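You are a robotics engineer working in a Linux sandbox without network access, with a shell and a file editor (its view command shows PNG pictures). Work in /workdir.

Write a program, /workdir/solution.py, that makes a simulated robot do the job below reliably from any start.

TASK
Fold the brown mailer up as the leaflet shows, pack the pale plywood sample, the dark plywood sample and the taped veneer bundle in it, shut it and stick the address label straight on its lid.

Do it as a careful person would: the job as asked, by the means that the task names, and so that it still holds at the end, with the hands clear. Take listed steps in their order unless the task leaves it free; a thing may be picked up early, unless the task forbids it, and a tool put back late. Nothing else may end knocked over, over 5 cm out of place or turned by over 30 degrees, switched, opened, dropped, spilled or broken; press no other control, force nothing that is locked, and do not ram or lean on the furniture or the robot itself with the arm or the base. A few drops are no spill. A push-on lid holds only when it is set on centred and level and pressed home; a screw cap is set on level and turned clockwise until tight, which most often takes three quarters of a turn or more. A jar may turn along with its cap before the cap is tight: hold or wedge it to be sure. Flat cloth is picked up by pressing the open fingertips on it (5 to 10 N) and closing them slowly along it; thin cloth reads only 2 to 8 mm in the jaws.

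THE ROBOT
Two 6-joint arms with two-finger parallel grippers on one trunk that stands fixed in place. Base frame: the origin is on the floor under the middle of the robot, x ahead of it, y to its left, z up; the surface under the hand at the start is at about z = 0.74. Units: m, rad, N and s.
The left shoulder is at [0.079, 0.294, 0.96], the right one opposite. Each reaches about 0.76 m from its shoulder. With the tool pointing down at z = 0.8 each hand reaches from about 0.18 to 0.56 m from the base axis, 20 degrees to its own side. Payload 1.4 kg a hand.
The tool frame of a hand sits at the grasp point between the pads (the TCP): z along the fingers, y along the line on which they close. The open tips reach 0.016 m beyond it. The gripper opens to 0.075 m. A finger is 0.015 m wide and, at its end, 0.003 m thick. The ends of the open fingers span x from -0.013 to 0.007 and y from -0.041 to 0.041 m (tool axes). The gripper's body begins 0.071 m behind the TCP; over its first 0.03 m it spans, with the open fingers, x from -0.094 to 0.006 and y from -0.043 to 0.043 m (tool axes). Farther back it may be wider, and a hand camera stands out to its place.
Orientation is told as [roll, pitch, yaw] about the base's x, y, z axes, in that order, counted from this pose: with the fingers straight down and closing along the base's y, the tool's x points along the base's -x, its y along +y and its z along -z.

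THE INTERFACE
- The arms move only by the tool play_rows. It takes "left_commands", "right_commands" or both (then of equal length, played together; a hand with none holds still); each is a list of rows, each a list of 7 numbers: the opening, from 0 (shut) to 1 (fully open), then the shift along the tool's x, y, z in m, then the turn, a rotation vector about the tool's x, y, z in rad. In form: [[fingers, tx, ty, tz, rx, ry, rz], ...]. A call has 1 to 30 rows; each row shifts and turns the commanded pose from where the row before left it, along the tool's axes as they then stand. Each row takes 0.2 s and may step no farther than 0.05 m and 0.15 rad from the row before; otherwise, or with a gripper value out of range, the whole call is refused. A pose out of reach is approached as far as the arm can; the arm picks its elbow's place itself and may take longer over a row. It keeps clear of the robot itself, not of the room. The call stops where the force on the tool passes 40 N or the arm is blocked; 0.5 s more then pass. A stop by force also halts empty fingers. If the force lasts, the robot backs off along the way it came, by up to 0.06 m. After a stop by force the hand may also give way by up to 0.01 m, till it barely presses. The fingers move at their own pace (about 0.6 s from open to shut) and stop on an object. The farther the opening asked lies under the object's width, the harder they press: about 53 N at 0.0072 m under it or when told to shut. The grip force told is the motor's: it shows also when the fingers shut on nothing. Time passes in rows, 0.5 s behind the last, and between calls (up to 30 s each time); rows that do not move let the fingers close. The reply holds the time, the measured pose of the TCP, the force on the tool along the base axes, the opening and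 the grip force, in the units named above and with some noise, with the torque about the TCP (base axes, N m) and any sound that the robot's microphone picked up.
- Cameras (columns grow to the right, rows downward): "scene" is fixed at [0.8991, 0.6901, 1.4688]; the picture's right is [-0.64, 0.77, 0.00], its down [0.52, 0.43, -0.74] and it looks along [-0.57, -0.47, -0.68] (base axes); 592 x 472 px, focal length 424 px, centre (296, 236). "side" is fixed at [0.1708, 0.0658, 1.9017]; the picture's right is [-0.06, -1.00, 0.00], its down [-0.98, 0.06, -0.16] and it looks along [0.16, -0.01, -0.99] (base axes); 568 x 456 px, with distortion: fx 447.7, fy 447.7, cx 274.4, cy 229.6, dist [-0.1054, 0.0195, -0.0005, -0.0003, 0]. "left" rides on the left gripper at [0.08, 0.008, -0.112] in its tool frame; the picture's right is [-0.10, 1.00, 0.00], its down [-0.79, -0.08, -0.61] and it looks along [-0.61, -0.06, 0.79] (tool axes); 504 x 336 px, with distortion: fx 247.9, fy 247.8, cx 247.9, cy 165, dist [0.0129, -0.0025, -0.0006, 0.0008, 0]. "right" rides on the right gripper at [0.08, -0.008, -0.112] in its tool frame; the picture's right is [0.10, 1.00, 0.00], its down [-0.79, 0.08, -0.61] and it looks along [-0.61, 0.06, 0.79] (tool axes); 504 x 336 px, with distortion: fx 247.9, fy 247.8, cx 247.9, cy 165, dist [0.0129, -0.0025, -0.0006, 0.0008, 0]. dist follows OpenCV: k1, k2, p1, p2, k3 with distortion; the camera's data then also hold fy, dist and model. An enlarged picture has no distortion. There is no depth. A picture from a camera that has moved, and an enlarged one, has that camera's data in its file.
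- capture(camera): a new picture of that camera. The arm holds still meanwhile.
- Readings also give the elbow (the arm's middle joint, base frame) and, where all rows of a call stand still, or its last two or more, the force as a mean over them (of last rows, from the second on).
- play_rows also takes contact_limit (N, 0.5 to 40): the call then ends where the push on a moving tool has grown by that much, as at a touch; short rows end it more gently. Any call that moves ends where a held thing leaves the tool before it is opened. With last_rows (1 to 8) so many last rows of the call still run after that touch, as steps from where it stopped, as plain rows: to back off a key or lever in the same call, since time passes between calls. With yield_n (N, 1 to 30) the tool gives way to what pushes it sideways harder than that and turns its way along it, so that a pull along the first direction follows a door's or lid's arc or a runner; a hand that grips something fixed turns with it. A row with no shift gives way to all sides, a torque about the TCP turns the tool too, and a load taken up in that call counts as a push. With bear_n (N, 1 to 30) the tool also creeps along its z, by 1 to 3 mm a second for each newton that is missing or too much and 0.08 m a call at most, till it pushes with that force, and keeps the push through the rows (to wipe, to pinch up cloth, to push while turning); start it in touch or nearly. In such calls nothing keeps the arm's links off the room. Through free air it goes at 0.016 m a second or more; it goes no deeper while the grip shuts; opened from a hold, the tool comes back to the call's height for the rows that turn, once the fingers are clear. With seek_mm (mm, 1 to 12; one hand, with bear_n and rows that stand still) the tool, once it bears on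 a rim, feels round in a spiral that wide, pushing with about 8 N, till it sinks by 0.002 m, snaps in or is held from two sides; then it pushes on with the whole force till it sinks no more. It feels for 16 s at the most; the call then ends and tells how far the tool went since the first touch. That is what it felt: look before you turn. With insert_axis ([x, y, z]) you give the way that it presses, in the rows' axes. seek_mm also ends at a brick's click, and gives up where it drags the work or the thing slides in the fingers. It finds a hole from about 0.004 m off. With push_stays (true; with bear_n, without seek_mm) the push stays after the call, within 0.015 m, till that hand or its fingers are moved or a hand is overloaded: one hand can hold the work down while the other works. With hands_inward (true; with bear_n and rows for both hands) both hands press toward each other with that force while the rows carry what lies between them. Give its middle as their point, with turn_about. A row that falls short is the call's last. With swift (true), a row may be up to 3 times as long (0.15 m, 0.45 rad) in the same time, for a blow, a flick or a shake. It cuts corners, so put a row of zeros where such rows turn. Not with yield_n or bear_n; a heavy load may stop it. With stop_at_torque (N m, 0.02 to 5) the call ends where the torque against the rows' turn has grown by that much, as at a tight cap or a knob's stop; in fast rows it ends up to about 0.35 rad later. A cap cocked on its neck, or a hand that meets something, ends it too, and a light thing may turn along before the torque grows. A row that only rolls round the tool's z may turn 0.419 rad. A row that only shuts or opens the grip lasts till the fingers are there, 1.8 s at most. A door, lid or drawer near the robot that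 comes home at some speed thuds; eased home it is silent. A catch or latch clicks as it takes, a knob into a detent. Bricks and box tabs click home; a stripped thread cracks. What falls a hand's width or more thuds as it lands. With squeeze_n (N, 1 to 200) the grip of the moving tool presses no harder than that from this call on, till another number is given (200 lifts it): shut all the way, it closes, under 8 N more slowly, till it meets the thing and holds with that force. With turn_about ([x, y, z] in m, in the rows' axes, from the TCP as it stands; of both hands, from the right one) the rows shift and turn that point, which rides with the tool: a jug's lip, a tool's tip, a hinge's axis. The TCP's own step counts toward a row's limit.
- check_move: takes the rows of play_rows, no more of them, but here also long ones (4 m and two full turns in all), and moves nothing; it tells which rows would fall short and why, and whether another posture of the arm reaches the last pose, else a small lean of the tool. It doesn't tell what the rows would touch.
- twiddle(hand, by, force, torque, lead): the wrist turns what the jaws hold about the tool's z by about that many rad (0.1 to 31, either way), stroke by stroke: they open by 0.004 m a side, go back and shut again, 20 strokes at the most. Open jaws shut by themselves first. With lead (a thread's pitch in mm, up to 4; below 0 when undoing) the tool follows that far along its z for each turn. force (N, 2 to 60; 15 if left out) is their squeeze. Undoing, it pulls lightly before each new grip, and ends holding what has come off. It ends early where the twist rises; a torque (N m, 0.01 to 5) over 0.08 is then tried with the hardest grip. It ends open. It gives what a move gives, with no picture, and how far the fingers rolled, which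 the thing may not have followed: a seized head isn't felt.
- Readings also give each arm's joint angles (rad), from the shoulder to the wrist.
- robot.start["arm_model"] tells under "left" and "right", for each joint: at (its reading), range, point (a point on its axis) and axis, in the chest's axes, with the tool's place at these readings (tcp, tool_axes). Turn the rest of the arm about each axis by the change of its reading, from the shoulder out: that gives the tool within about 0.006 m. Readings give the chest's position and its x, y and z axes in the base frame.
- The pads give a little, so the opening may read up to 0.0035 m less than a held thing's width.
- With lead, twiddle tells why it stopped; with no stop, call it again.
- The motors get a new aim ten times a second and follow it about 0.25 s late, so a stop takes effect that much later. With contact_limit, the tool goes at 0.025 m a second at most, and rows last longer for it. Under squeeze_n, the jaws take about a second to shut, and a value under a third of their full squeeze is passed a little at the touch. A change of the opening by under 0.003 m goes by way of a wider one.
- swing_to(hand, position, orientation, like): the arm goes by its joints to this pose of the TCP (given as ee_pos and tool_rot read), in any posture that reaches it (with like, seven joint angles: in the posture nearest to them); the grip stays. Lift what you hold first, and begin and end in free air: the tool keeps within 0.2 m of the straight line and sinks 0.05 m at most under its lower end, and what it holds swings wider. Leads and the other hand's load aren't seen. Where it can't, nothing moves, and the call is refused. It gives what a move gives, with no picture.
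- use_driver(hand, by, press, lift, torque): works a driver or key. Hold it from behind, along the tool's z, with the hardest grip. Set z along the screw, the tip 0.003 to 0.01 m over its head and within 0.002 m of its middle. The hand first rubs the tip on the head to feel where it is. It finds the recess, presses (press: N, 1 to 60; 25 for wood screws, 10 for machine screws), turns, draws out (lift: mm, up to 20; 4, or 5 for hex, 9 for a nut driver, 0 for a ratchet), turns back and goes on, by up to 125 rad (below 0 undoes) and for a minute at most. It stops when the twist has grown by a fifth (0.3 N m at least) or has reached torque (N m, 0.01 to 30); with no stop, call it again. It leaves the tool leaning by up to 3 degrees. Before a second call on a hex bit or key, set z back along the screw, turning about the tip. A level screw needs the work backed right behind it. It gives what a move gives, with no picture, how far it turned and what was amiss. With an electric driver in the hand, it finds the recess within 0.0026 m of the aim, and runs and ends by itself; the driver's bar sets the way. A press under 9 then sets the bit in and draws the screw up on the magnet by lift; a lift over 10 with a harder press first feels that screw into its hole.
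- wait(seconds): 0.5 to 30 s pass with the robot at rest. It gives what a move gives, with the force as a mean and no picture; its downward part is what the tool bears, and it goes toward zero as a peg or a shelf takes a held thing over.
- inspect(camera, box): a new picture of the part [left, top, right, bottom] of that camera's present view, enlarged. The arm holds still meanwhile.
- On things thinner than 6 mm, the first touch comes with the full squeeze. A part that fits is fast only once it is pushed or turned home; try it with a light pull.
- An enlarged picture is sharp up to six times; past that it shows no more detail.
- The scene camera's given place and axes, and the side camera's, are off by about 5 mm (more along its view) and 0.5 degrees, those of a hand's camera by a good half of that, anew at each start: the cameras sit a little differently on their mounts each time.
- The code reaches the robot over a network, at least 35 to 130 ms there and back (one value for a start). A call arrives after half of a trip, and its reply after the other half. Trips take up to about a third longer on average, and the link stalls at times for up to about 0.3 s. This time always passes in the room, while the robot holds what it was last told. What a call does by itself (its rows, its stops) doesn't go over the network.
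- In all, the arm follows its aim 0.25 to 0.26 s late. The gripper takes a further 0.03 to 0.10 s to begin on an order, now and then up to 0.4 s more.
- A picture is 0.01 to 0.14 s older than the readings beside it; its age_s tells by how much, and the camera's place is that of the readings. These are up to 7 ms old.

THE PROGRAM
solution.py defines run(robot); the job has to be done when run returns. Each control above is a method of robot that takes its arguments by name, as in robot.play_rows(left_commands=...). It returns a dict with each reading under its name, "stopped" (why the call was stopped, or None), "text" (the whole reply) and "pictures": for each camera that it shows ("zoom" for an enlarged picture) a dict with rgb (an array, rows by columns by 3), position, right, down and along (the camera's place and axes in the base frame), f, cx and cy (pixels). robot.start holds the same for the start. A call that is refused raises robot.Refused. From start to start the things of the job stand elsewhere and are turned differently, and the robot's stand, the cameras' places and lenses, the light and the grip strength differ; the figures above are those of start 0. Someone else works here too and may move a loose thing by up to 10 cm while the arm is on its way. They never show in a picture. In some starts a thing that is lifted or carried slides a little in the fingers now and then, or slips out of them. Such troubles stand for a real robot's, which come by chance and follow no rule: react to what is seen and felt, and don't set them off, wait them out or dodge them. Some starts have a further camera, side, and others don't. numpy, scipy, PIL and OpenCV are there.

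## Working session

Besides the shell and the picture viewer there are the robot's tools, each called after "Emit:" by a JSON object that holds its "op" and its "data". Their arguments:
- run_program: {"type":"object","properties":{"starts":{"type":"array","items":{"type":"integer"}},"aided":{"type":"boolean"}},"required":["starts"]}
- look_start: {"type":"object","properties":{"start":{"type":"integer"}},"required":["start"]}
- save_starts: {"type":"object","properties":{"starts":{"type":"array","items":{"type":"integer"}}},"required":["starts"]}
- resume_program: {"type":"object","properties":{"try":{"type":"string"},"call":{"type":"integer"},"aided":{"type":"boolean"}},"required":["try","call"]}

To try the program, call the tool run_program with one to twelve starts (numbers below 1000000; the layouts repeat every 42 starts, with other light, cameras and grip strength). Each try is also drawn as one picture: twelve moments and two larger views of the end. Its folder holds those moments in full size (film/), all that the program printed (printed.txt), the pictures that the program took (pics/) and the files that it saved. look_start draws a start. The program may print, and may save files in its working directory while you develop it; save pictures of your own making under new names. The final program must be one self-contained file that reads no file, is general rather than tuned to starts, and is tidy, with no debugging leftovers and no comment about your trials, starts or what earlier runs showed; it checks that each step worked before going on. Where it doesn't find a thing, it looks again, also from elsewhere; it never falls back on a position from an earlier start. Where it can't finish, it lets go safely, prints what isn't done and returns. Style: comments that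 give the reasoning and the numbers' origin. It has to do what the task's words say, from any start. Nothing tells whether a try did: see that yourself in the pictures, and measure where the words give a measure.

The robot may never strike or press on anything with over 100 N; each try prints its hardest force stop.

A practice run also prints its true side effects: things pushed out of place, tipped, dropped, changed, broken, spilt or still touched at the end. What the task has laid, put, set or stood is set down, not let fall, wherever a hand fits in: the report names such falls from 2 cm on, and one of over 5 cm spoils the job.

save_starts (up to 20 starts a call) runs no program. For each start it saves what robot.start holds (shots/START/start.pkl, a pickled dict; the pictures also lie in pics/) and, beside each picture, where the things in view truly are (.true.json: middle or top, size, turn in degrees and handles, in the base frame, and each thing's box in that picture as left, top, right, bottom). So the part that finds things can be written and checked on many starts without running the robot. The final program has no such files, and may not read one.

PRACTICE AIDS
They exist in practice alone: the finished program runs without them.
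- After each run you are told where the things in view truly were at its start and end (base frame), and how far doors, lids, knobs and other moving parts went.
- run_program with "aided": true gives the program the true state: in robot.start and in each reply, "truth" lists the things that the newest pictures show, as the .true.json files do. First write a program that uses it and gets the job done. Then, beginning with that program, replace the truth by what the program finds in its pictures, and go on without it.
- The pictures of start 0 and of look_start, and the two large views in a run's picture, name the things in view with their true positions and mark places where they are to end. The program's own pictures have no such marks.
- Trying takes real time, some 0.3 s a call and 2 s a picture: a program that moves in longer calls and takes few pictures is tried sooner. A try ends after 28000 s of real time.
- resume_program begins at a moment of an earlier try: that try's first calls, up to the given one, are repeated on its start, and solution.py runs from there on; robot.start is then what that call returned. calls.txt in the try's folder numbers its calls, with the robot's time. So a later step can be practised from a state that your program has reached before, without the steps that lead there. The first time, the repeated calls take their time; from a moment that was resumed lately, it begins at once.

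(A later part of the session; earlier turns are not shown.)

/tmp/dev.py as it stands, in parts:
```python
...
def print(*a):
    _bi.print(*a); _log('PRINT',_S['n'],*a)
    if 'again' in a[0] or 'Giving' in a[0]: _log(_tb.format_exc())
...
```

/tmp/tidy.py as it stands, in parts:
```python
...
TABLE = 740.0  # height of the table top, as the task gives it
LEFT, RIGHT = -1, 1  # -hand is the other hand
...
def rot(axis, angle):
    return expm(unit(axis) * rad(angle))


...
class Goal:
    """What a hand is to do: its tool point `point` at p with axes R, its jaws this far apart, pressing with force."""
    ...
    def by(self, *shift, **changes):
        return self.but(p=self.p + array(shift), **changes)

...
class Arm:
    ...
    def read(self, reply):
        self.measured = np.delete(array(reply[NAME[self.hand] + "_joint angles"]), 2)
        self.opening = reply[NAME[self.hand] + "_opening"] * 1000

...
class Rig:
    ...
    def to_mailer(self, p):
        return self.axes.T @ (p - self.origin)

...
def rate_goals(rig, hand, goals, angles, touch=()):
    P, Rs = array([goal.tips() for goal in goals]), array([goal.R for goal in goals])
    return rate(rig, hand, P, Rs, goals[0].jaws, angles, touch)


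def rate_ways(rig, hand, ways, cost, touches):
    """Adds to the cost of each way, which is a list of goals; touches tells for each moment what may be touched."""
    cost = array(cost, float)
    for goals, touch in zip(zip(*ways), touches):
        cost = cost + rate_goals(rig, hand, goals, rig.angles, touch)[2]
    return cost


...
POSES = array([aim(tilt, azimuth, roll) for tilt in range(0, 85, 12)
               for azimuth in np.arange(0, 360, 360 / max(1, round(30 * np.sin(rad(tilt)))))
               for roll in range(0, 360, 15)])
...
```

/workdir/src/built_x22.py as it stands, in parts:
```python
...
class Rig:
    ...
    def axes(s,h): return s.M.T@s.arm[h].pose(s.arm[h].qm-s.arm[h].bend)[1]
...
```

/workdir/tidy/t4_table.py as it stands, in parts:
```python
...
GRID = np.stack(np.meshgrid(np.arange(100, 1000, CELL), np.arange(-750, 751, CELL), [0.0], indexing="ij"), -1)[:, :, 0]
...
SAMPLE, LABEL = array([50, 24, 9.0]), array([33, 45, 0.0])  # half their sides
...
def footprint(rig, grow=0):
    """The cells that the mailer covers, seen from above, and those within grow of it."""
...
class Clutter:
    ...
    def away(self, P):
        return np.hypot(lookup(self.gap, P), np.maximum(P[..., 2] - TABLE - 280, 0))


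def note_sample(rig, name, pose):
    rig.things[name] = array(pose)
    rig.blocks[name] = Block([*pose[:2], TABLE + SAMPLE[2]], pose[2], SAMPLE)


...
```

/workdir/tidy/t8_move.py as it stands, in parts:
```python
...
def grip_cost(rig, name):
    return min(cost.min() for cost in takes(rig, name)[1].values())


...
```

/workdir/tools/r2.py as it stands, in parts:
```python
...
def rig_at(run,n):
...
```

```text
truly, parts that move: brown mailer right front ear turns from 90 (shut) to 0 (open) degrees: -0 at the start, -1.4 to 146.3 on the way, 89.5 at the end; brown mailer front wall turns from 90 (shut) to 0 (open) degrees: 0 at the start, 0 to 142.1 on the way, 88 at the end; brown mailer right outer wall turns from 90 (shut) to 0 (open) degrees: 0 at the start, -1.3 to 90.4 on the way, 89.6 at the end; brown mailer left front ear turns from 90 (shut) to 0 (open) degrees: -0 at the start, -15 to 146.7 on the way, 89.5 at the end; brown mailer right wall top turns from 90 (shut) to 0 (open) degrees: 0 at the start, -0.9 to 90 on the way, 79.3 at the end; brown mailer right inner wall turns from 90 (shut) to 0 (open) degrees: 0 at the start, -0.8 to 110.7 on the way, 99.9 at the end; brown mailer left wall top turns from 90 (shut) to 0 (open) degrees: 0 at the start, 0 to 98.4 on the way, 82 at the end; brown mailer left outer wall turns from 90 (shut) to 0 (open) degrees: 0 at the start, 0 to 90.4 on the way, 89.6 at the end
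Trying again: a held thing left the jaws.
Done: the mailer is packed and shut, and its label is straight to 0 degrees.

start 372: the program ran to its end; ended at 1548 s after 835 calls; force stops 0; side effects: none; picture: runs/074_start372/film.png
truly, at the start (base frame, m): brown mailer middle [0.371, 0.099, 0.741], turned -104.0 degrees; pale plywood sample middle [0.333, 0.433, 0.749], turned -43.0 degrees; brown mailer inside top [0.375, 0.098, 0.743], turned -104.0 degrees; dark plywood sample middle [0.543, 0.417, 0.749], turned -156.0 degrees; taped veneer bundle middle [0.353, -0.234, 0.749], turned -15.0 degrees; address label middle [0.455, -0.265, 0.815], turned -88.0 degrees; brown mailer right front ear middle [0.252, -0.003, 0.741], turned to -0.0 degrees (shut 90.0, open 0.0); brown mailer right wall top middle [0.331, -0.066, 0.741], turned to 0.0 degrees (shut 90.0, open 0.0); brown mailer right outer wall middle [0.339, -0.032, 0.741], turned to 0.0 degrees (shut 90.0, open 0.0); brown mailer right inner wall middle [0.323, -0.099, 0.741], turned to 0.0 degrees (shut 90.0, open 0.0); brown mailer right back ear middle [0.43, -0.047, 0.741], turned to 0.0 degrees (shut 90.0, open 0.0); brown mailer left front ear middle [0.312, 0.244, 0.741], turned to -0.0 degrees (shut 90.0, open 0.0); brown mailer front wall middle [0.281, 0.121, 0.741], turned to 0.0 degrees (shut 90.0, open 0.0); brown mailer left outer wall middle [0.403, 0.23, 0.741], turned to 0.0 degrees (shut 90.0, open 0.0); brown mailer left wall top middle [0.412, 0.264, 0.741], turned to 0.0 degrees (shut 90.0, open 0.0); brown mailer left inner wall middle [0.42, 0.297, 0.741], turned to 0.0 degrees (shut 90.0, open 0.0)
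truly, at the end (base frame, m): brown mailer middle [0.425, 0.113, 0.741], turned -104.0 degrees; pale plywood sample middle [0.429, 0.14, 0.752], turned -15.0 degrees; brown mailer inside top [0.429, 0.112, 0.743], turned -104.0 degrees; dark plywood sample middle [0.424, 0.078, 0.752], turned 166.0 degrees; taped veneer bundle middle [0.43, 0.108, 0.77], turned -14.0 degrees; address label middle [0.423, 0.093, 0.804], turned -104.0 degrees; brown mailer left wall top middle [0.449, 0.21, 0.805], turned to 82.1 degrees (shut 90.0, open 0.0); brown mailer left front ear middle [0.415, 0.218, 0.773], turned to 89.5 degrees (shut 90.0, open 0.0); brown mailer front wall middle [0.365, 0.127, 0.773], turned to 88.3 degrees (shut 90.0, open 0.0); brown mailer tuck flap middle [0.371, 0.126, 0.772], turned to 82.0 degrees (shut 90.0, open 0.0); brown mailer left inner wall middle [0.448, 0.206, 0.774], turned to 97.1 degrees (shut 90.0, open 0.0); brown mailer left outer wall middle [0.45, 0.213, 0.773], turned to 89.6 degrees (shut 90.0, open 0.0); brown mailer left lid wing middle [0.453, 0.197, 0.779], turned to 98.6 degrees (shut 90.0, open 0.0); brown mailer lid middle [0.432, 0.111, 0.802], turned to 96.9 degrees (shut 90.0, open 0.0); brown mailer left back ear middle [0.485, 0.201, 0.774], turned to 89.5 degrees (shut 90.0, open 0.0); label feeder middle [0.493, -0.264, 0.777], turned -88.0 degrees
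truly, parts that move: brown mailer right front ear turns from 90 (shut) to 0 (open) degrees: -0 at the start, -3.7 to 146 on the way, 89.5 at the end; brown mailer right wall top turns from 90 (shut) to 0 (open) degrees: 0 at the start, -1 to 88.7 on the way, 80.5 at the end; brown mailer right outer wall turns from 90 (shut) to 0 (open) degrees: 0 at the start, -1 to 90.4 on the way, 89.6 at the end; brown mailer right inner wall turns from 90 (shut) to 0 (open) degrees: 0 at the start, -0.8 to 111.2 on the way, 98.8 at the end; brown mailer right back ear turns from 90 (shut) to 0 (open) degrees: 0 at the start, 0 to 144.1 on the way, 89.5 at the end; brown mailer left front ear turns from 90 (shut) to 0 (open) degrees: -0 at the start, -16 to 146.2 on the way, 89.5 at the end; brown mailer front wall turns from 90 (shut) to 0 (open) degrees: 0 at the start, 0 to 142.2 on the way, 88.3 at the end; brown mailer left outer wall turns from 90 (shut) to 0 (open) degrees: 0 at the start, 0 to 90.4 on the way, 89.6 at the end
Trying again: the ear slips out of the jaws.
Done: the mailer is packed and shut, and its label is straight to 1 degrees.
```

```bash
cd /workdir; cat /tmp/d3.out; python3 tools/b2.py 074
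```

```text
-156 300    X   X   X   X   X   X   X   X   X   X   .   .   .   .   .
-156 325    X   X   X   X   X   X   X   X   X   .   .   .   .   .   .
-156 350    X   X   X   X   X   X   X   X   X   .   .   .   .   .   .
-156 375    .   .   .   X   X   X   X   X   X   X   .   .   .   .   .
-144 300    X   X   X   X   X   X   X   X   X   X   .   .   .   .   .
-144 325    X   X   X   X   X   X   X   X   X   X   .   .   .   .   .
-144 350    X   X   X   X   X   X   X   X   X   X   .   .   .   .   .
-144 375    X   X   X   X   X   X   X   X   X   X   X   .   .   .   .
-144 400    .   .   .   .   .   .   .   .   X   X   .   .   .   .   .
-132 300    X   X   X   X   X   X   X   X   X   X   X   .   .   .   .
-132 325    X   X   X   X   X   X   X   X   X   X   X   X   .   .   .
-132 350    X   X   X   X   X   X   X   X   X   X   X   X   .   .   .
-132 375    .   X   X   X   X   X   X   X   X   X   X   .   .   .   .
-120 300    X   X   X   X   X   X   X   X   X   X   X   X   X   .   .
-120 325    X   X   X   X   X   X   X   X   X   X   X   X   X   .   .
-120 350    X   X   X   X   X   X   X   X   X   X   .   .   .   .   .
-120 375    .   .   .   .   .   .   X   X   .   .   .   .   .   .   .
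-108 300    X   X   X   X   X   X   X   X   X   X   X   X   X   X   .
-108 325    X   X   X   X   X   X   X   X   X   X   .   .   .   X   .
-108 350    .   X   X   X   X   X   X   .   .   .   .   .   .   .   .
-96 300    X   X   X   X   X   X   X   X   X   X   .   .   .   .   X
-96 325    X   X   X   X   X   X   X   X   .   .   .   .   .   .   X
-96 350    X   X   X   X   X   X   X   X   .   .   .   .   .   .   .
-84 300    X   X   X   X   X   X   X   X   X   .   .   .   .   .   .
-84 325    X   X   X   X   X   X   X   X   X   .   .   .   .   .   .
-84 350    X   X   X   X   X   X   X   X   X   .   .   .   .   .   .
-84 375    .   .   .   .   .   .   .   .   5   .   .   .   .   .   .
-72 300    X   X   X   X   X   X   X   X   X   X   .   .   .   .   .
-72 325    X   X   X   X   X   X   X   X   X   X   .   .   .   .   .
-72 350    .   .   X   X   X   X   X   .   .   .   .   .   .   .   .
-60 300    X   X   X   X   X   X   X   X   X   X   .   .   .   .   .
-60 325    X   X   X   X   X   X   X   X   .   .   .   .   .   .   .
-60 350    X   X   X   X   X   X   X   .   .   .   .   .   .   .   .
-48 300    X   X   X   X   X   X   X   X   X   .   .   .   .   .   .
-48 325    X   X   X   X   X   X   X   X   .   .   .   .   .   .   .
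-48 350    X   X   X   X   X   X   X   .   .   .   .   .   .   .   .
-48 375    .   .   .   .   .   .   X   .   .   .   .   .   .   .   .
-36 300    X   X   X   X   X   X   X   X   X   .   .   .   .   .   .
-36 325    X   X   X   X   X   X   X   X   .   .   .   .   .   .   .
-36 350    X   X   X   X   X   X   X   X   .   .   .   .   .   .   .
-36 375    X   X   X   X   X   X   X   X   .   .   .   .   .   .   .
-24 300    X   X   X   X   X   X   X   X   X   .   .   .   .   .   .
-24 325    X   X   X   X   X   X   X   X   X   .   .   .   .   .   .
-24 350    X   X   X   X   X   X   X   X   X   .   .   .   .   .   .
-24 375    X   X   X   X   X   X   X   X   X   .   .   .   .   .   .
-24 400    .   .   .   .   .   .   .   X   X   .   .   .   .   .   .
360 slide stop:stopped in row 1 (rig cpu80
362 slide stop:stopped in row 2 (lef slide slide slide REP:raise back wall slide seek55.1 slide slide slide stop:stopped in row 16 (le [pack samples: 649 Trying again: a held thing left the jaws.] FETCHFAIL seek105.3 cpu214
363 slide slide stop:stopped in row 3 (rig cpu105
364 [stick label on: 59 Giving up: the right hand's pictures don't fit the flat mailer.] [stick label on: 59 Not done: crease the front wall, raise the front wall, fold the back ears, raise the back wall, fold the front ears, raise the sides, roll the sides in, pack the samples, fold the wings, fold the tuck flap, shut the lid, stick the label on.] cpu4
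365 seek53.3 slide slide slide slide slide slide slide slide slide stop:stopped in row 3 (rig REP:roll sides in stop:stopped in row 1 (rig [pack samples: 695 Trying again: the third sample lies out of reach.] REP:pack samples [pack samples: 699 Trying again: the third sample lies out of reach.] REP:pack samples slide [pack samples: 716 Trying again: the third sample lies out of reach.] REP:pack samples [pack samples: 720 Trying again: the third sample lies out of reach.] REP:pack samples slide [pack samples: 737 Trying again: the third sample lies out of reach.] REP:pack samples [pack samples: 741 Trying again: the third sample lies out of reach.] [pack samples: 745 Giving up: the attempts to pack the samples don't succeed.] [pack samples: 745 Not done: pack the samples, fold the wings, fold the tuck flap, shut the lid, stick the label on.] cpu146
366 slide slide slide slide stop:stopped in row 1 (lef sheet0.48 cpu121
367 slide slide slide slide stop:stopped in row 3 (rig cpu137
368 stop:stopped in row 4 (lef [raise front wall: 103 Trying again: a held thing left the jaws.] FETCHFAIL seek29.1 seek42.9 slide stop:stopped in row 8 (lef [raise front wall: 196 Trying again: a held thing left the jaws.] slide slide slide slide slide stop:stopped in row 1 (lef cpu144
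369 [shut lid: 531 Trying again: the tuck flap has slipped between the jaws.] REP:shut lid sheet0.46 cpu102
370 stop:stopped in row 5 (lef slide slide [raise front wall: 240 Trying again: the ear slips out of the jaws.] slide slide cpu170
371 slide stop:stopped in row 16 (ri [crease front wall: 108 Trying again: a held thing left the jaws.] slide slide stop:stopped in row 2 (rig stop:stopped in row 7 (rig cpu82
372 slide [raise front wall: 179 Trying again: the ear slips out of the jaws.] slide slide slide cpu143
```

```bash
cd /workdir; cat tidy/t6_look.py; cat runs/074_start364/log.txt; ls runs/074_start364 runs/074_start364/pics; cat tools/r2.py tools/devwrap.py
```

```text
# ======================================================================================================================
# Looking
# ======================================================================================================================

# Postures, which mirror each other for the two arms. AWAY is out of the other arm's way and hides little of the table.
# In WATCH the hand's camera sees the mailer from its side. The LOOKS all face the middle of the table from 110 mm up
# or more, with each joint at very different angles, so that each of the arm's errors shows.
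AWAY = array([-0.2, 0.2, 1.3, 1.5, 1.57, 0])
WATCH = ik(RIGHT, array([275.0, -262, 1020]) - aim(30, 60) @ TIP, aim(30, 60))[0]
LOOKS = array([[-0.1, 0.35, 1.84, 1.1, 1.04, -0.32], [0.07, -0.38, 2.24, 0.76, 1.08, -0.61],
               [0.34, -0.22, 2.79, -0.41, 1.3, -1.46], [1.01, 0.29, 2.25, -0.19, 2, -1.45],
               [0.68, 0.45, 1.86, 0.32, 1.86, -1.55], [0.74, 0.98, 0.82, 1.1, 1.25, -1.14],
               [1.03, 0.49, 1.62, 1.25, 2.02, -0.27], [0.96, 0.95, 0.82, 1.37, 1.92, 1.13],
               [0.28, 0.27, 2.29, -0.13, 1.18, 1.81]])


def snap(rig, camera, part=None):
    """A view with its camera's place corrected and the arms hidden; with part, an enlargement that has these points."""
    arm = next((arm for hand, arm in rig.arm.items() if NAME[hand] == camera), None)
    if part is None:
        rig.hear(rig.robot.capture(camera=camera))
        view = View(rig.last["pictures"][camera])
    else:
        whole = rig.cameras[camera]
        U = whole.pixel(part, true_camera(arm.hand, arm.measured, arm.play, arm.cal) if arm
                        else whole.moved(rig.fixed[camera]))
        low = np.clip(U.min(0), 0, whole.size - 60)
        high = np.clip(U.max(0), low + 59, whole.size - 1)
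        rig.hear(rig.robot.inspect(camera=camera, box=[int(edge) for edge in (*low, *high)]))
        view = View(rig.last["pictures"]["zoom"])
        # Enlargements are taken after the survey, which leaves this much doubt.
        view.spread = np.r_[[rad(0.2)] * 3, [1.5] * 3] if arm else np.r_[[rad(0.08)] * 3, [1] * 3]
    if arm:  # the camera's place is told more finely than the joint angles, so these are worked out from it
        axes, place = mount(arm.hand)
        R = view.R @ axes.T
        view.q, view.play = ik(arm.hand, view.p - R @ place, R)[0], arm.play
        view.R, view.p = true_camera(arm.hand, view.q, view.play, arm.cal)
    else:
        view.R, view.p = view.moved(rig.fixed[camera])
    for arm in rig.arm.values():
        hide_arm(view, arm)
    return view


def gaze(rig, hand, p, far, slant=25):
    """Points a hand's camera at p (base frame) from this far, rather steeply, with p clear of the fingers."""
    axes, place = mount(hand)
    Rs = rig.axes.T @ POSES
    rays = Rs @ axes @ unit([0, -0.1, 1])
    slants = deg(np.arccos(-rays[:, 2]))
    Rs, rays, slants = (values[slants < 50] for values in (Rs, rays, slants))
    P = rig.to_mailer(p) - far * rays + Rs @ (TIP - place)
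    Q, B, cost = rate(rig, hand, P, Rs, 75, rig.angles)
    cost += crowd(apart(B, rig.balls(-hand)) - 30) + cramp(room(rig, B, rig.angles) / 2)
    if cost.min() == np.inf:
        raise Trouble(f"the {NAME[hand]} hand can't look there")
    best = np.argmin(cost + (slants / slant) ** 2 + (norm(Q - rig.arm[hand].q, axis=1) / 2.5) ** 2)
    travel(rig, hand, Goal(P[best], Rs[best], 75), 75)


def gazes(rig, spots, far, z=TABLE):
    """Views of these places, each by the hand on that side, as far as the arms can give them."""
    views = []
    for x, y in spots:
        hand = LEFT if y > 0 else RIGHT
        with suppress(Trouble):
            gaze(rig, hand, array([x, y, z]), far)
            views.append(snap(rig, NAME[hand]))
    return views


def calibrate(rig, hand):
    """Learns an arm's errors from the flat blank, and gives the views that were taken for it."""
    def sight():
        views.append(snap(rig, NAME[hand]))
        return learn(arm, views[-1], rig.pose())

    arm, views, fitting = rig.arm[hand], [], 0
    for q in (*LOOKS, WATCH):
        rig.go_by_joints({hand: q})
        fitting += sight()
    for spot in ((0, 0, 0), (0, 180, 0), (-140, 0, 0), (140, 0, 0), (0, -60, 0)):
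        if fitting < 9:  # the blank lies far out, so the hand aims at it
            with suppress(Trouble):
                make_room_for(rig, hand)
                gaze(rig, hand, rig.to_base(spot), 300)
                fitting += sight()
    if fitting < 3:
        raise Trouble(f"the {NAME[hand]} hand's pictures don't fit the flat mailer")
    for view in views:
        view.R, view.p = true_camera(hand, view.q, view.play, arm.cal)
    return views


def survey(rig):
    """Finds the flat blank, learns the errors of cameras and arms from it, and maps the table."""
    rig.go_by_joints({hand: AWAY for hand in NAME}, 75)
    views = [snap(rig, camera) for camera in rig.fixed]
    pose, score = find_blank(views)
    if score < 0.4:
        raise Trouble("the flat mailer was not found")
    rig.set_pose(*pose)
    for camera, view in zip(rig.fixed, views):
        rig.fixed[camera] = camera_error(view, pose, prior_of(view.spread), (16, 10, 6, 4, 3, 3))[0]
        view.R, view.p = view.moved(rig.fixed[camera])
    rig.blocks["unmapped"] = Block([840, 0, 880], 0, [300, 900, 140])  # tall things stand on the far half
    for hand in NAME:
        views += calibrate(rig, hand)
        rig.go_by_joints({hand: AWAY})
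        views += gazes(rig, [(400, -430 * hand), (520, -330 * hand)], 430)
        rig.go_by_joints({hand: AWAY})
    del rig.blocks["unmapped"]
    for more_spots in ([], [(x, y) for y in (520, 300, -300, -520) for x in (280, 560)]):
        views += gazes(rig, more_spots, 380)
        rig.go_by_joints({hand: AWAY for hand in NAME})
        samples, (label, score) = find_samples(views, footprint(rig, 5)), find_label(views)
        if len(samples) >= len(SAMPLES) and score >= 1:
            break
    else:
        raise Trouble("the samples and the label were not all found")
    for name, pose in zip(SAMPLES, samples):
        note_sample(rig, name, pose)
    note_label(rig, label)
    known = [block.away(GRID + block.centre * Z) < (45 if name == "feeder" else 20)
             for name, block in rig.blocks.items()]
    rig.blocks["clutter"] = Clutter(views, np.any([footprint(rig, 12), *known], 0))
    park(rig)


def look(rig):
    """Brings the mailer's pose and angles up to date, with the hands parked.

    If too little of its outline fits, wider pictures find roughly where it is, and the hands look from above.
    """
    rig.angles = angles_of(state_of(rig), rig.latched)
    state = state_of(rig)
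    hidden = [side + panel for side in rig.latched for panel in LATCHED] + ["rlw", "llw"] * int(rig.angles["l"] > 75)
    likely = [name for name in CREASES if abs(rig.angles[name] - rig.seen[name]) > 5 and name not in hidden]
    for margin, from_above, enough in ((45, "side" not in rig.fixed, 0.85), (220, False, np.inf), (70, True, 0.78),
                                       (70, True, 0.75)):
        part = (placed(borders_of(rig.angles)[::4, None], rig.pose()) + margin * BOTH_WAYS).reshape(-1, 3)
        views = [snap(rig, camera, part) for camera in (*rig.fixed, "left", "right")]
        if from_above:
            for hand in NAME:
                with suppress(Trouble):
                    make_room_for(rig, hand)
                    gaze(rig, hand, rig.origin + 40 * Z, 380)
                    views += [snap(rig, camera, part) for camera in (NAME[hand], "scene")]
            park(rig)
        for view in views:
            prepare(view, [block for name, block in rig.blocks.items() if name in SAMPLES], rig.blocks["clutter"])
        state, share = fit_mailer(views, state, likely, hidden)
        rig.set_pose(*state[:3])
        rig.angles = angles_of(state, rig.latched)
        if share > enough:
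            rig.seen = dict(rig.angles)
            return
    raise Trouble("the mailer is not recognised")


def seek(rig, name, views):
    """Looks for a sample in these views and notes its pose. Gives how far its ends have moved, or None if unseen."""
    before = rig.things[name]
    others = [pose for other, pose in rig.things.items() if other not in (name, "label", *rig.packed)]
    found = [pose for pose in find_samples(views, footprint(rig, 4))
             if all(norm((pose - other)[:2]) > 40 for other in others)]
    for rough in sorted(found, key=lambda pose: norm((pose - before)[:2])):
        pose, share = max((fit_sample(views, rough + along * rot(Z, rough[2]) @ X) for along in (0, -20, 20)),
                          key=lambda fit: fit[1])
        if share > 0.35:
            pose[2] -= 180 * round((pose[2] - before[2]) / 180)
            note_sample(rig, name, pose)
            return norm((pose - before) * [1, 1, 0.6])
    return None


def search(rig, name):
    """Looks for a sample that isn't where it was: round that place, then all over the table."""
    park(rig)
    for spots in ([rig.things[name][:2]], [(x, y) for y in (430, 200, -200, -430) for x in (330, 540)]):
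        if seek(rig, name, [snap(rig, camera) for camera in rig.fixed] + gazes(rig, spots, 380)) is not None:
            return
    raise Trouble(f"the {name} is nowhere to be seen")


  calibrate -1 [1, 1, 1, 1, 1, 0, 1, 1, 1, 1] [-0.4, -0.0, -0.5, -1.1, 0.1, -0.1]
PRINT 59 Giving up: the right hand's pictures don't fit the flat mailer.
Traceback (most recent call last):
  File "solution.py", line 3493, in run
    survey(rig)
    ~~~~~~^^^^^
  File "solution.py", line 3518, in new
    r=old(*a,**k)
  File "solution.py", line 2095, in survey
    views += calibrate(rig, hand)
             ~~~~~~~~~^^^^^^^^^^^
  File "solution.py", line 3518, in new
    r=old(*a,**k)
  File "solution.py", line 2076, in calibrate
    raise Trouble(f"the {NAME[hand]} hand's pictures don't fit the flat mailer")
<run_path>.Trouble: the right hand's pictures don't fit the flat mailer

PRINT 59 Not done: crease the front wall, raise the front wall, fold the back ears, raise the back wall, fold the front ears, raise the sides, roll the sides in, pack the samples, fold the wings, fold the tuck flap, shut the lid, stick the label on.
END calls 63 t 98.9 cpu 4
runs/074_start364:
calls.txt
film
film.png
fits.pkl
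log.txt
pics
printed.txt
rec.pkl
solution.py

runs/074_start364/pics:
000_left.json
000_left.png
000_right.json
000_right.png
000_scene.json
000_scene.png
000_side.json
000_side.png
002_scene.json
002_scene.png
003_side.json
003_side.png
005_left.json
005_left.png
007_left.json
007_left.png
010_left.json
010_left.png
012_left.json
012_left.png
014_left.json
014_left.png
017_left.json
017_left.png
019_left.json
019_left.png
022_left.json
022_left.png
024_left.json
024_left.png
027_left.json
027_left.png
031_left.json
031_left.png
033_left.json
033_left.png
037_right.json
037_right.png
039_right.json
039_right.png
042_right.json
042_right.png
044_right.json
044_right.png
046_right.json
046_right.png
049_right.json
049_right.png
051_right.json
051_right.png
054_right.json
054_right.png
056_right.json
056_right.png
059_right.json
059_right.png
062_right.json
062_right.png
064_right.json
064_right.png
066_right.json
066_right.png
069_right.json
069_right.png
071_right.json
071_right.png
# helpers for runs of the tidy dev build
import os,sys,pickle,glob,json
exec(compile(open(os.environ.get('SOL','/tmp/tidy.py')).read(),'/tmp/tidy.py','exec'))
np.set_printoptions(precision=1,suppress=True,linewidth=200)
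def load(f):
    f=open(f,'rb'); o=[]
    try:
        while 1: o.append(pickle.load(f))
    except (EOFError,pickle.UnpicklingError): return o
def rdir(run): return '/workdir/runs/'+run.replace('/','_start')
def recs(run): return {e[0]:e for e in load(rdir(run)+'/rec.pkl')}
def fits(run): return load(rdir(run)+'/fits.pkl')
def views_of(l):
    out=[]
    for d in l['views']:
        v=View({**d['pic'],'rgb':cv2.imdecode(d['pic']['rgb'],-1)}); v.R,v.p,v.spread=d['R'],d['p'],d['spread']; v.open=cv2.imdecode(d['open'],-1); out.append(v)
    return out
def rig_at(run,n):
    e=recs(run)[n]; l=[l for l in fits(run) if l['n']<=n][-1]
    class R: start=dict(e[2],pictures={})
    rig=Rig(R); rig.set_pose(*e[3]); rig.latched=l['latched']; rig.angles=angles_of(l['state'],l['latched']); rig.packed=l['packed']
    for h in NAME: vars(rig.arm[h]).update(e[1][h]); rig.arm[h].read(e[2])
    for k,p in l['things'].items():
        if k=='label': note_label(rig,p)
        elif k not in rig.packed: note_sample(rig,k,p)
    c=rig.blocks['clutter']=Clutter.__new__(Clutter); c.gap=l['clutter'].astype(np.float32); c.table=l['table']
    return rig
def trace(run,a,b):
    R=recs(run); rig=rig_at(run,a)
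    for n in range(a,b+1):
        e=R[n]; rig.set_pose(*e[3]); s=f"{n} {e[2]['t']:.1f}"
        for h in NAME:
            vars(rig.arm[h]).update(e[1][h]); arm=rig.arm[h]
            if np.abs(arm.q-WATCH).max()>.01 and np.abs(arm.q-AWAY).max()>.01: s+=f" {NAME[h][0]}{rig.at(h,arm.point).round()} d{(rig.at(h,arm.point)-rig.goal(h,arm.point).p).round()} F{(rig.axes.T@arm.force).round()} o{arm.opening:.0f}"
        print(s.replace('.]',']').replace('. ',' ').replace('  ',' '))


# ---------------------------------------------------------------- development logging only
import pickle as _pk, traceback as _tb, builtins as _bi
_LOG=open('log.txt','w'); _LK=open('fits.pkl','wb'); _REC=open('rec.pkl','wb'); _S={'n':0}
def _log(*a): _bi.print(*a,file=_LOG,flush=True)
def print(*a):
    _bi.print(*a); _log('PRINT',_S['n'],*a)
    if 'again' in a[0] or 'Giving' in a[0]: _log(_tb.format_exc())
def _wrap(name,before=None,after=None):
    old=globals()[name]
    def new(*a,**k):
        if before: before(*a,**k)
        r=old(*a,**k)
        if after: after(r,*a,**k)
        return r
    globals()[name]=new
def _r(v,n=0): return np.round(array(v,float),n).tolist() if n else np.round(array(v,float)).astype(int).tolist()
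_hear=Rig.hear
def _h(s,reply):
    _hear(s,reply); _S['n']+=1; _S['rig']=s
    _pk.dump((_S['n'],{h:dict(vars(a)) for h,a in s.arm.items()},{k:v for k,v in s.last.items() if k not in('pictures','arm_model')},s.pose()),_REC)
    t=reply.get('text',''); snd=[w for w in('click','thud','crack') if w in t]
    if reply.get('stopped') or snd: _log('  call',_S['n'],'t',reply.get('t'),snd,str(reply.get('stopped'))[:150])
Rig.hear=_h
def _fm(r,views,guess,likely,hidden):
    g=_S['rig']
    vs=[dict(pic={**v._pic,'rgb':cv2.imencode('.png',v._pic['rgb'])[1]},open=cv2.imencode('.png',v.open)[1],R=v.R,p=v.p,spread=v.spread) for v in views]
    _pk.dump(dict(n=_S['n'],views=vs,guess=guess,likely=likely,hidden=hidden,state=r[0],share=r[1],latched=set(g.latched),things=dict(g.things),packed=dict(g.packed),clutter=g.blocks['clutter'].gap.astype(np.float16),table=g.blocks['clutter'].table),_LK); _LK.flush(); _REC.flush()
    _log('  fit',_S['n'],round(r[1],2),_r(r[0][:3]),' '.join(f'{k}{a:.0f}' for k,a in zip(UNKNOWNS[3:],r[0][3:]) if abs(a)>8))
_vi=View.__init__
def _v(s,pic): _vi(s,pic); s._pic=pic
View.__init__=_v
_wrap('fit_mailer',after=_fm)
_wrap('survey',after=lambda r,g:_log('SURVEY',_S['n'],_r(g.pose()),{k:_r(v) for k,v in g.things.items()},list(g.fixed)))
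_wrap('learn',after=lambda r,*a:_S.setdefault('fit',[]).append(int(r)))
_wrap('calibrate',after=lambda r,g,h:_log('  calibrate',h,_S.pop('fit'),_r(deg(g.arm[h].cal[:6]),1)))
_wrap('perform',before=lambda g,step,parts,elsewhere:_log('STEP',step.name,parts,elsewhere,'call',_S['n'],'t',g.last['t'],'cpu',round(time.process_time())))
_wrap('plan_step',after=lambda r,g,*a:g is _S['rig'] and _log('  cost',round(float(r[0]),1)))
_wrap('slide',before=lambda g,way:_log('  slide',_S['n'],_r(way[0]),_r(way[-1])))
_wrap('seek',after=lambda r,g,name,v:_log('  seek',_S['n'],name,r and round(r,1),_r(g.things[name])))
_wrap('fetch',after=lambda r,g,name,h,take,put,height:_log('  fetch',_S['n'],name,h,r,_r(put.p)))
_wrap('fit_label',after=lambda r,*a:_log('  label on feeder',_S['n'],_r(r[0]),round(r[1],2)))
_wrap('fit_sheet',after=lambda r,*a:_log('  sheet',_S['n'],_r(r[0]),round(r[1],2)))
_wrap('fit_block',after=lambda r,v,p,half,z,*a:780<z<812 and _log('  label on lid',_S['n'],_r(r[0]-p,1),round(r[1],2)))
_wrap('run',after=lambda r,robot:_log('END calls',_S['n'],'t',_S['rig'].last['t'],'cpu',round(time.process_time())))
```

View /workdir/runs/074_start365/film.png

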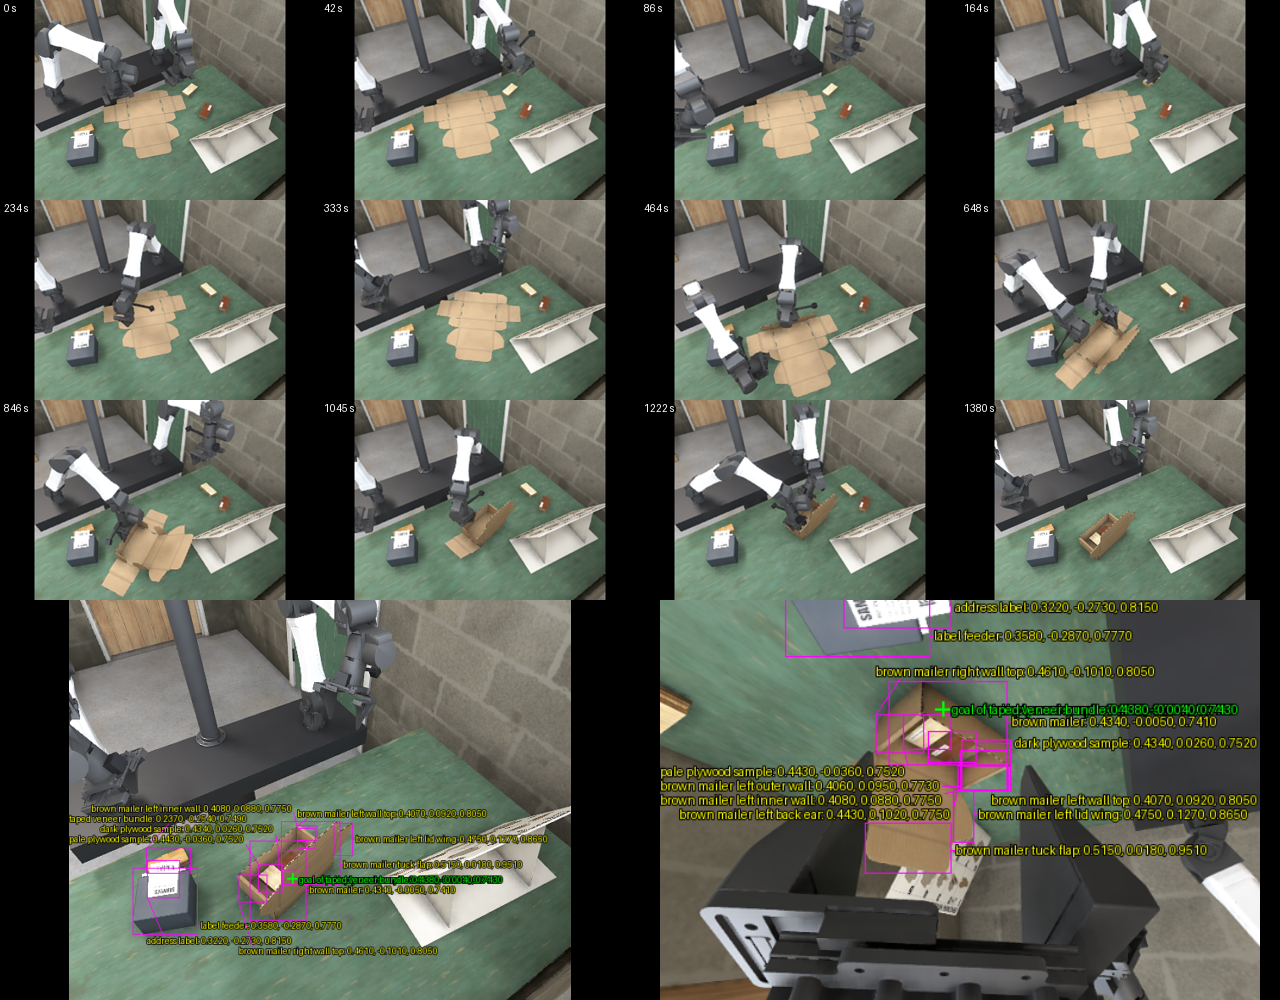

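```bash
cd /workdir; export OMP_NUM_THREADS=1; cat > /tmp/d4.py <<'E'
exec(open('/workdir/tools/r2.py').read())
rig=rig_at('074/365',741); name='third sample'
print(rig.pose(),rig.things,{k:(b.centre,b.half) for k,b in rig.blocks.items() if k!='clutter'})
pose=rig.things[name]
R, centre = rot(Z, pose[2]), array([*pose[:2], TABLE + 8])
cells, taken = GRID + centre * Z, footprint(rig) | (rig.blocks["clutter"].table == 0)
touches = [{name: far, "table": 15} for far in (30, 30, 999)]
hand=RIGHT
for direction, spot in [(R @ axis, -R @ (axis * SAMPLE)) for axis in (X, -X, Y, -Y)]:
    then = copy.copy(rig); then.things, then.blocks = dict(rig.things), dict(rig.blocks)
    note_sample(then, name, pose + 60 * direction)
    covered = then.blocks[name].away(cells) < 8
    print(direction,(covered & taken).sum(),covered.sum(),{o:b.away(cells[covered]).min() for o,b in rig.blocks.items()})
    forward = rig.axes.T @ direction
    starts = [Goal(rig.to_mailer(centre + spot) - 24 * forward, R) for R in POSES[POSES[:, 2, 2] < -0.6][::2]]
    ways = [[start.by(0, 0, 45), start, start.by(*85 * forward)] for start in starts]
    print([ (rate_goals(rig,hand,g,rig.angles,t)[2]<np.inf).sum() for g,t in zip(zip(*ways),touches)], rate_ways(rig,hand,ways,[0]*len(ways),touches).min(), grip_cost(then,name))
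c=rig.blocks['clutter']
img=np.dstack([np.clip(c.away(GRID+(TABLE+10)*Z)*4,0,255)]*3).astype(np.uint8)
img[c.table==0]=(img[c.table==0]*0.5+array([0,0,100])).astype(np.uint8)
img[rig.blocks['label'].away(GRID+rig.blocks['label'].centre*Z)==0]=(255,200,0)
for n in ('feeder',name): img[rig.blocks[n].away(GRID+(TABLE+10)*Z)==0]=(255,0,0)
img[footprint(rig)]=(0,160,0)
cv2.imwrite('/workdir/view/l29.png',cv2.resize(img[::-1,::-1],None,fx=3,fy=3,interpolation=cv2.INTER_NEAREST))
E
python3 /tmp/d4.py; grep -n "def learn" -A62 tidy/t3_pictures.py; grep -n "def camera_error" -A45 tidy/t3_pictures.py; grep -n "class Clutter" -A50 tidy/t4_table.py
python3 - <<'E'
import cv2,glob,numpy as np
fs=sorted(glob.glob('/workdir/runs/074_start364/pics/*right.png'))[1:]
ims=[cv2.resize(cv2.imread(f),None,fx=.6,fy=.6) for f in fs]
cv2.imwrite('/workdir/view/s364.png',np.vstack([np.hstack(ims[i:i+5]) for i in (0,5,10)]))
E
```

```text
[428.2  -1.7 -74.2] {'third sample': array([ 230., -250.,   90.]), 'label': array([ 315., -270., -110.])} {'third sample': (array([ 230., -250.,  749.], dtype=float32), array([50., 24.,  9.], dtype=float32)), 'label': (array([ 315., -270.,  815.], dtype=float32), array([45., 57., 10.], dtype=float32)), 'feeder': (array([ 350.7, -283. ,  777. ], dtype=float32), array([72., 71., 44.], dtype=float32))}
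[0. 1. 0.] 0 299 {'third sample': np.float64(0.0), 'label': np.float64(57.091646976102695), 'feeder': np.float64(27.23359143041307), 'clutter': np.float64(446.0)}
[np.int64(54), np.int64(13), np.int64(6)] inf 7.386826927661897
[-0. -1.  0.] 0 299 {'third sample': np.float64(0.0), 'label': np.float64(57.0), 'feeder': np.float64(0.0), 'clutter': np.float64(480.0)}
[np.int64(76), np.int64(20), np.int64(2)] 9.880004345610356 inf
[-1.  0.  0.] 33 299 {'third sample': np.float64(5.9999999999999964), 'label': np.float64(73.30873239068426), 'feeder': np.float64(63.09432818299822), 'clutter': np.float64(530.0)}
[np.int64(0), np.int64(0), np.int64(1)] inf inf
[ 1. -0.  0.] 0 299 {'third sample': np.float64(5.9999999999999964), 'label': np.float64(57.0), 'feeder': np.float64(0.0), 'clutter': np.float64(425.0)}
[np.int64(9), np.int64(0), np.int64(2)] inf inf
313:def learn(arm, view, pose):
314-    """Improves an arm's errors by one picture of the flat blank (a Kalman step); False if the picture doesn't fit."""
315-    inverse = np.linalg.inv
316-    view.R, view.p = true_camera(arm.hand, view.q, view.play, arm.cal)
317-    nudged = [true_camera(arm.hand, view.q, view.play, arm.cal + 1e-3 * e) for e in np.diag(SPREAD)]
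318-    J = np.stack([np.r_[logm(R @ view.R.T), p - view.p] / 1e-3 for R, p in nudged], 1)
319-    noise = np.diag(np.r_[[0.001] * 3, [0.3] * 3] ** 2)  # what the model of the errors leaves out
320-    prior = inverse(J @ arm.doubt @ J.T + noise)
321-    error, seen, count = camera_error(view, pose, prior)
322-    if count < 60 or error @ prior @ error > 40:  # six unknowns pass 40 about once in two million
323-        return False
324-    weight_of_view = inverse(np.eye(6) + seen @ noise) @ seen
325-    unbiased = np.linalg.solve(seen + 1e-9 * prior, (seen + prior) @ error)
326-    information, pull = inverse(arm.doubt) + J.T @ weight_of_view @ J, J.T @ weight_of_view @ unbiased
327-    error, seen, count = mount_error(view, arm.hand)
328-    if count > 50:  # each picture shows the same fingers, so it counts a quarter
329-        J = np.diag(SPREAD)[MOUNT]
330-        information, pull = information + J.T @ seen @ J / 4, pull + J.T @ seen @ (error - arm.cal[MOUNT]) / 4
331-    arm.doubt = inverse(information)
332-    arm.cal = arm.cal + SPREAD * (arm.doubt @ pull)
333-    return True
334-
335-
271:def camera_error(view, pose, prior, reaches=(32, 32, 24, 16, 10, 6, 4, 3, 3)):
272-    """How a camera must be moved to see the flat blank as it does, the information on that, and how many points fit."""
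273-    P, error = blank_edges(pose)[0], np.zeros(6)
274-    for reach in reaches:
275-        found, E, N = match_blank(view, pose, view.moved(error), reach)
276-        error, residuals, information = settle(lambda x: dot(view.pixel(P[found], view.moved(x)) - E, N), error, prior,
277-                                               max(0.5, reach / 4))
278-    return error, information, (np.abs(residuals) < 0.7).sum()
279-
280-
281-def finger_outline():
282-    """The open fingers' outline as the hand's camera sees it: points, directions and outward sides (tool frame)."""
283-    rows = []
284-    for side in (1, -1):
285-        pad = [(x, 37.5 * side, z)
286-               for x, z in ((5.5, 14.1), (-2.7, 14.5), (-6.7, 11.5), (-15.2, 2), (-26, -14.2), (-36, -29.6))]
287-        back = [(7.5, (37.5 + thickness) * side, z)
288-                for thickness, z in ((1.6, 14.6), (3.7, 5.6), (5.3, -4.4), (7.2, -14.4), (13.6, -29.4), (19.9, -44.4))]
289-        end = [(6.9, 39.4 * side, 13.8), (6.9, 38.2 * side, 13.8)]
290-        for line, outward in ((pad, (0, -side, 0)), (back, (0, side, 0)), (end, (1, 0, 1))):
291-            rows += [(a + (b - a) * share, unit(b - a), outward)
292-                     for a, b in zip(array(line), array(line)[1:]) for share in (0.125, 0.375, 0.625, 0.875)]
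293-    return map(array, zip(*rows))
294-
295-
296-def mount_error(view, hand):
297-    """Like camera_error, for how a hand's camera sits on its mount; that shows in where it sees the dark fingers."""
298-    def camera(error):
299-        return expm(error[:3]) @ axes, place + error[3:]
300-
301-    def fits(inner, outer):
302-        return (is_card(outer) | is_table(outer)) & (outer.max(-1) > 1.4 * inner.max(-1))
303-
304-    (axes, place), (P, along, outward), error = mount(hand), finger_outline(), np.zeros(6)
305-    for reach in (16, 10, 6, 3, 3):
306-        U, N = view.normals(P, along, outward, camera(error))
307-        found, E = view.find_edges(U, N, reach, lambda fall, _: -fall.mean(-1), fits, 7)
308-        error, residuals, information = settle(lambda x: dot(view.pixel(P, camera(x)) - E, N)[found], error,
309-                                               prior_of(SPREAD[MOUNT]), max(0.7, reach / 4))
310-    return error, information, (np.abs(residuals) < 0.7).sum()
311-
312-
313-def learn(arm, view, pose):
314-    """Improves an arm's errors by one picture of the flat blank (a Kalman step); False if the picture doesn't fit."""
315-    inverse = np.linalg.inv
316-    view.R, view.p = true_camera(arm.hand, view.q, view.play, arm.cal)
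177:class Clutter:
178-    """Whatever hides the table from all views and is nothing known. It counts as 280 mm high, like the leaflet's stand.
179-
180-    table marks the cells that are bare or known, and gap is each cell's distance from the clutter.
181-    """
182-
183-    def __init__(self, views, known):
184-        bare = np.any([laid_out([view], TABLE, is_table)[0] > 0.5 for view in views], 0)
185-        self.table = cv2.morphologyEx((bare | known).astype(np.uint8), cv2.MORPH_CLOSE, np.ones((3, 3)))
186-        wide = cv2.morphologyEx(self.table, cv2.MORPH_OPEN, np.ones((9, 9)))
187-        rows, columns = (np.flatnonzero(wide.sum(axis) > 25) for axis in (1, 0))
188-        top = np.zeros_like(wide)  # the table's extent
189-        top[rows[0]:, columns[0] + 3:columns[-1] - 2] = 1
190-        solid = cv2.morphologyEx((1 - self.table) * top, cv2.MORPH_OPEN, np.ones((7, 7))) > 0
191-        self.gap = depth_in(~(solid & (GRID[..., 0] > 430)))  # nearer than that it is the arms that hide the table
192-
193-    def away(self, P):
194-        return np.hypot(lookup(self.gap, P), np.maximum(P[..., 2] - TABLE - 280, 0))
195-
196-
197-def note_sample(rig, name, pose):
198-    rig.things[name] = array(pose)
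199-    rig.blocks[name] = Block([*pose[:2], TABLE + SAMPLE[2]], pose[2], SAMPLE)
200-
201-
202-def note_label(rig, pose):
203-    """The label and its feeder (120 x 118 x 76 mm) are blocks with a margin of 12 mm."""
204-    rig.things["label"] = array(pose)
205-    rig.blocks["label"] = Block([*pose[:2], LABEL_Z], pose[2], [45, 57, 10])
206-    rig.blocks["feeder"] = Block(placed(38 * Y, pose, TABLE + 37), pose[2], [72, 71, 44])
207-
208-
```

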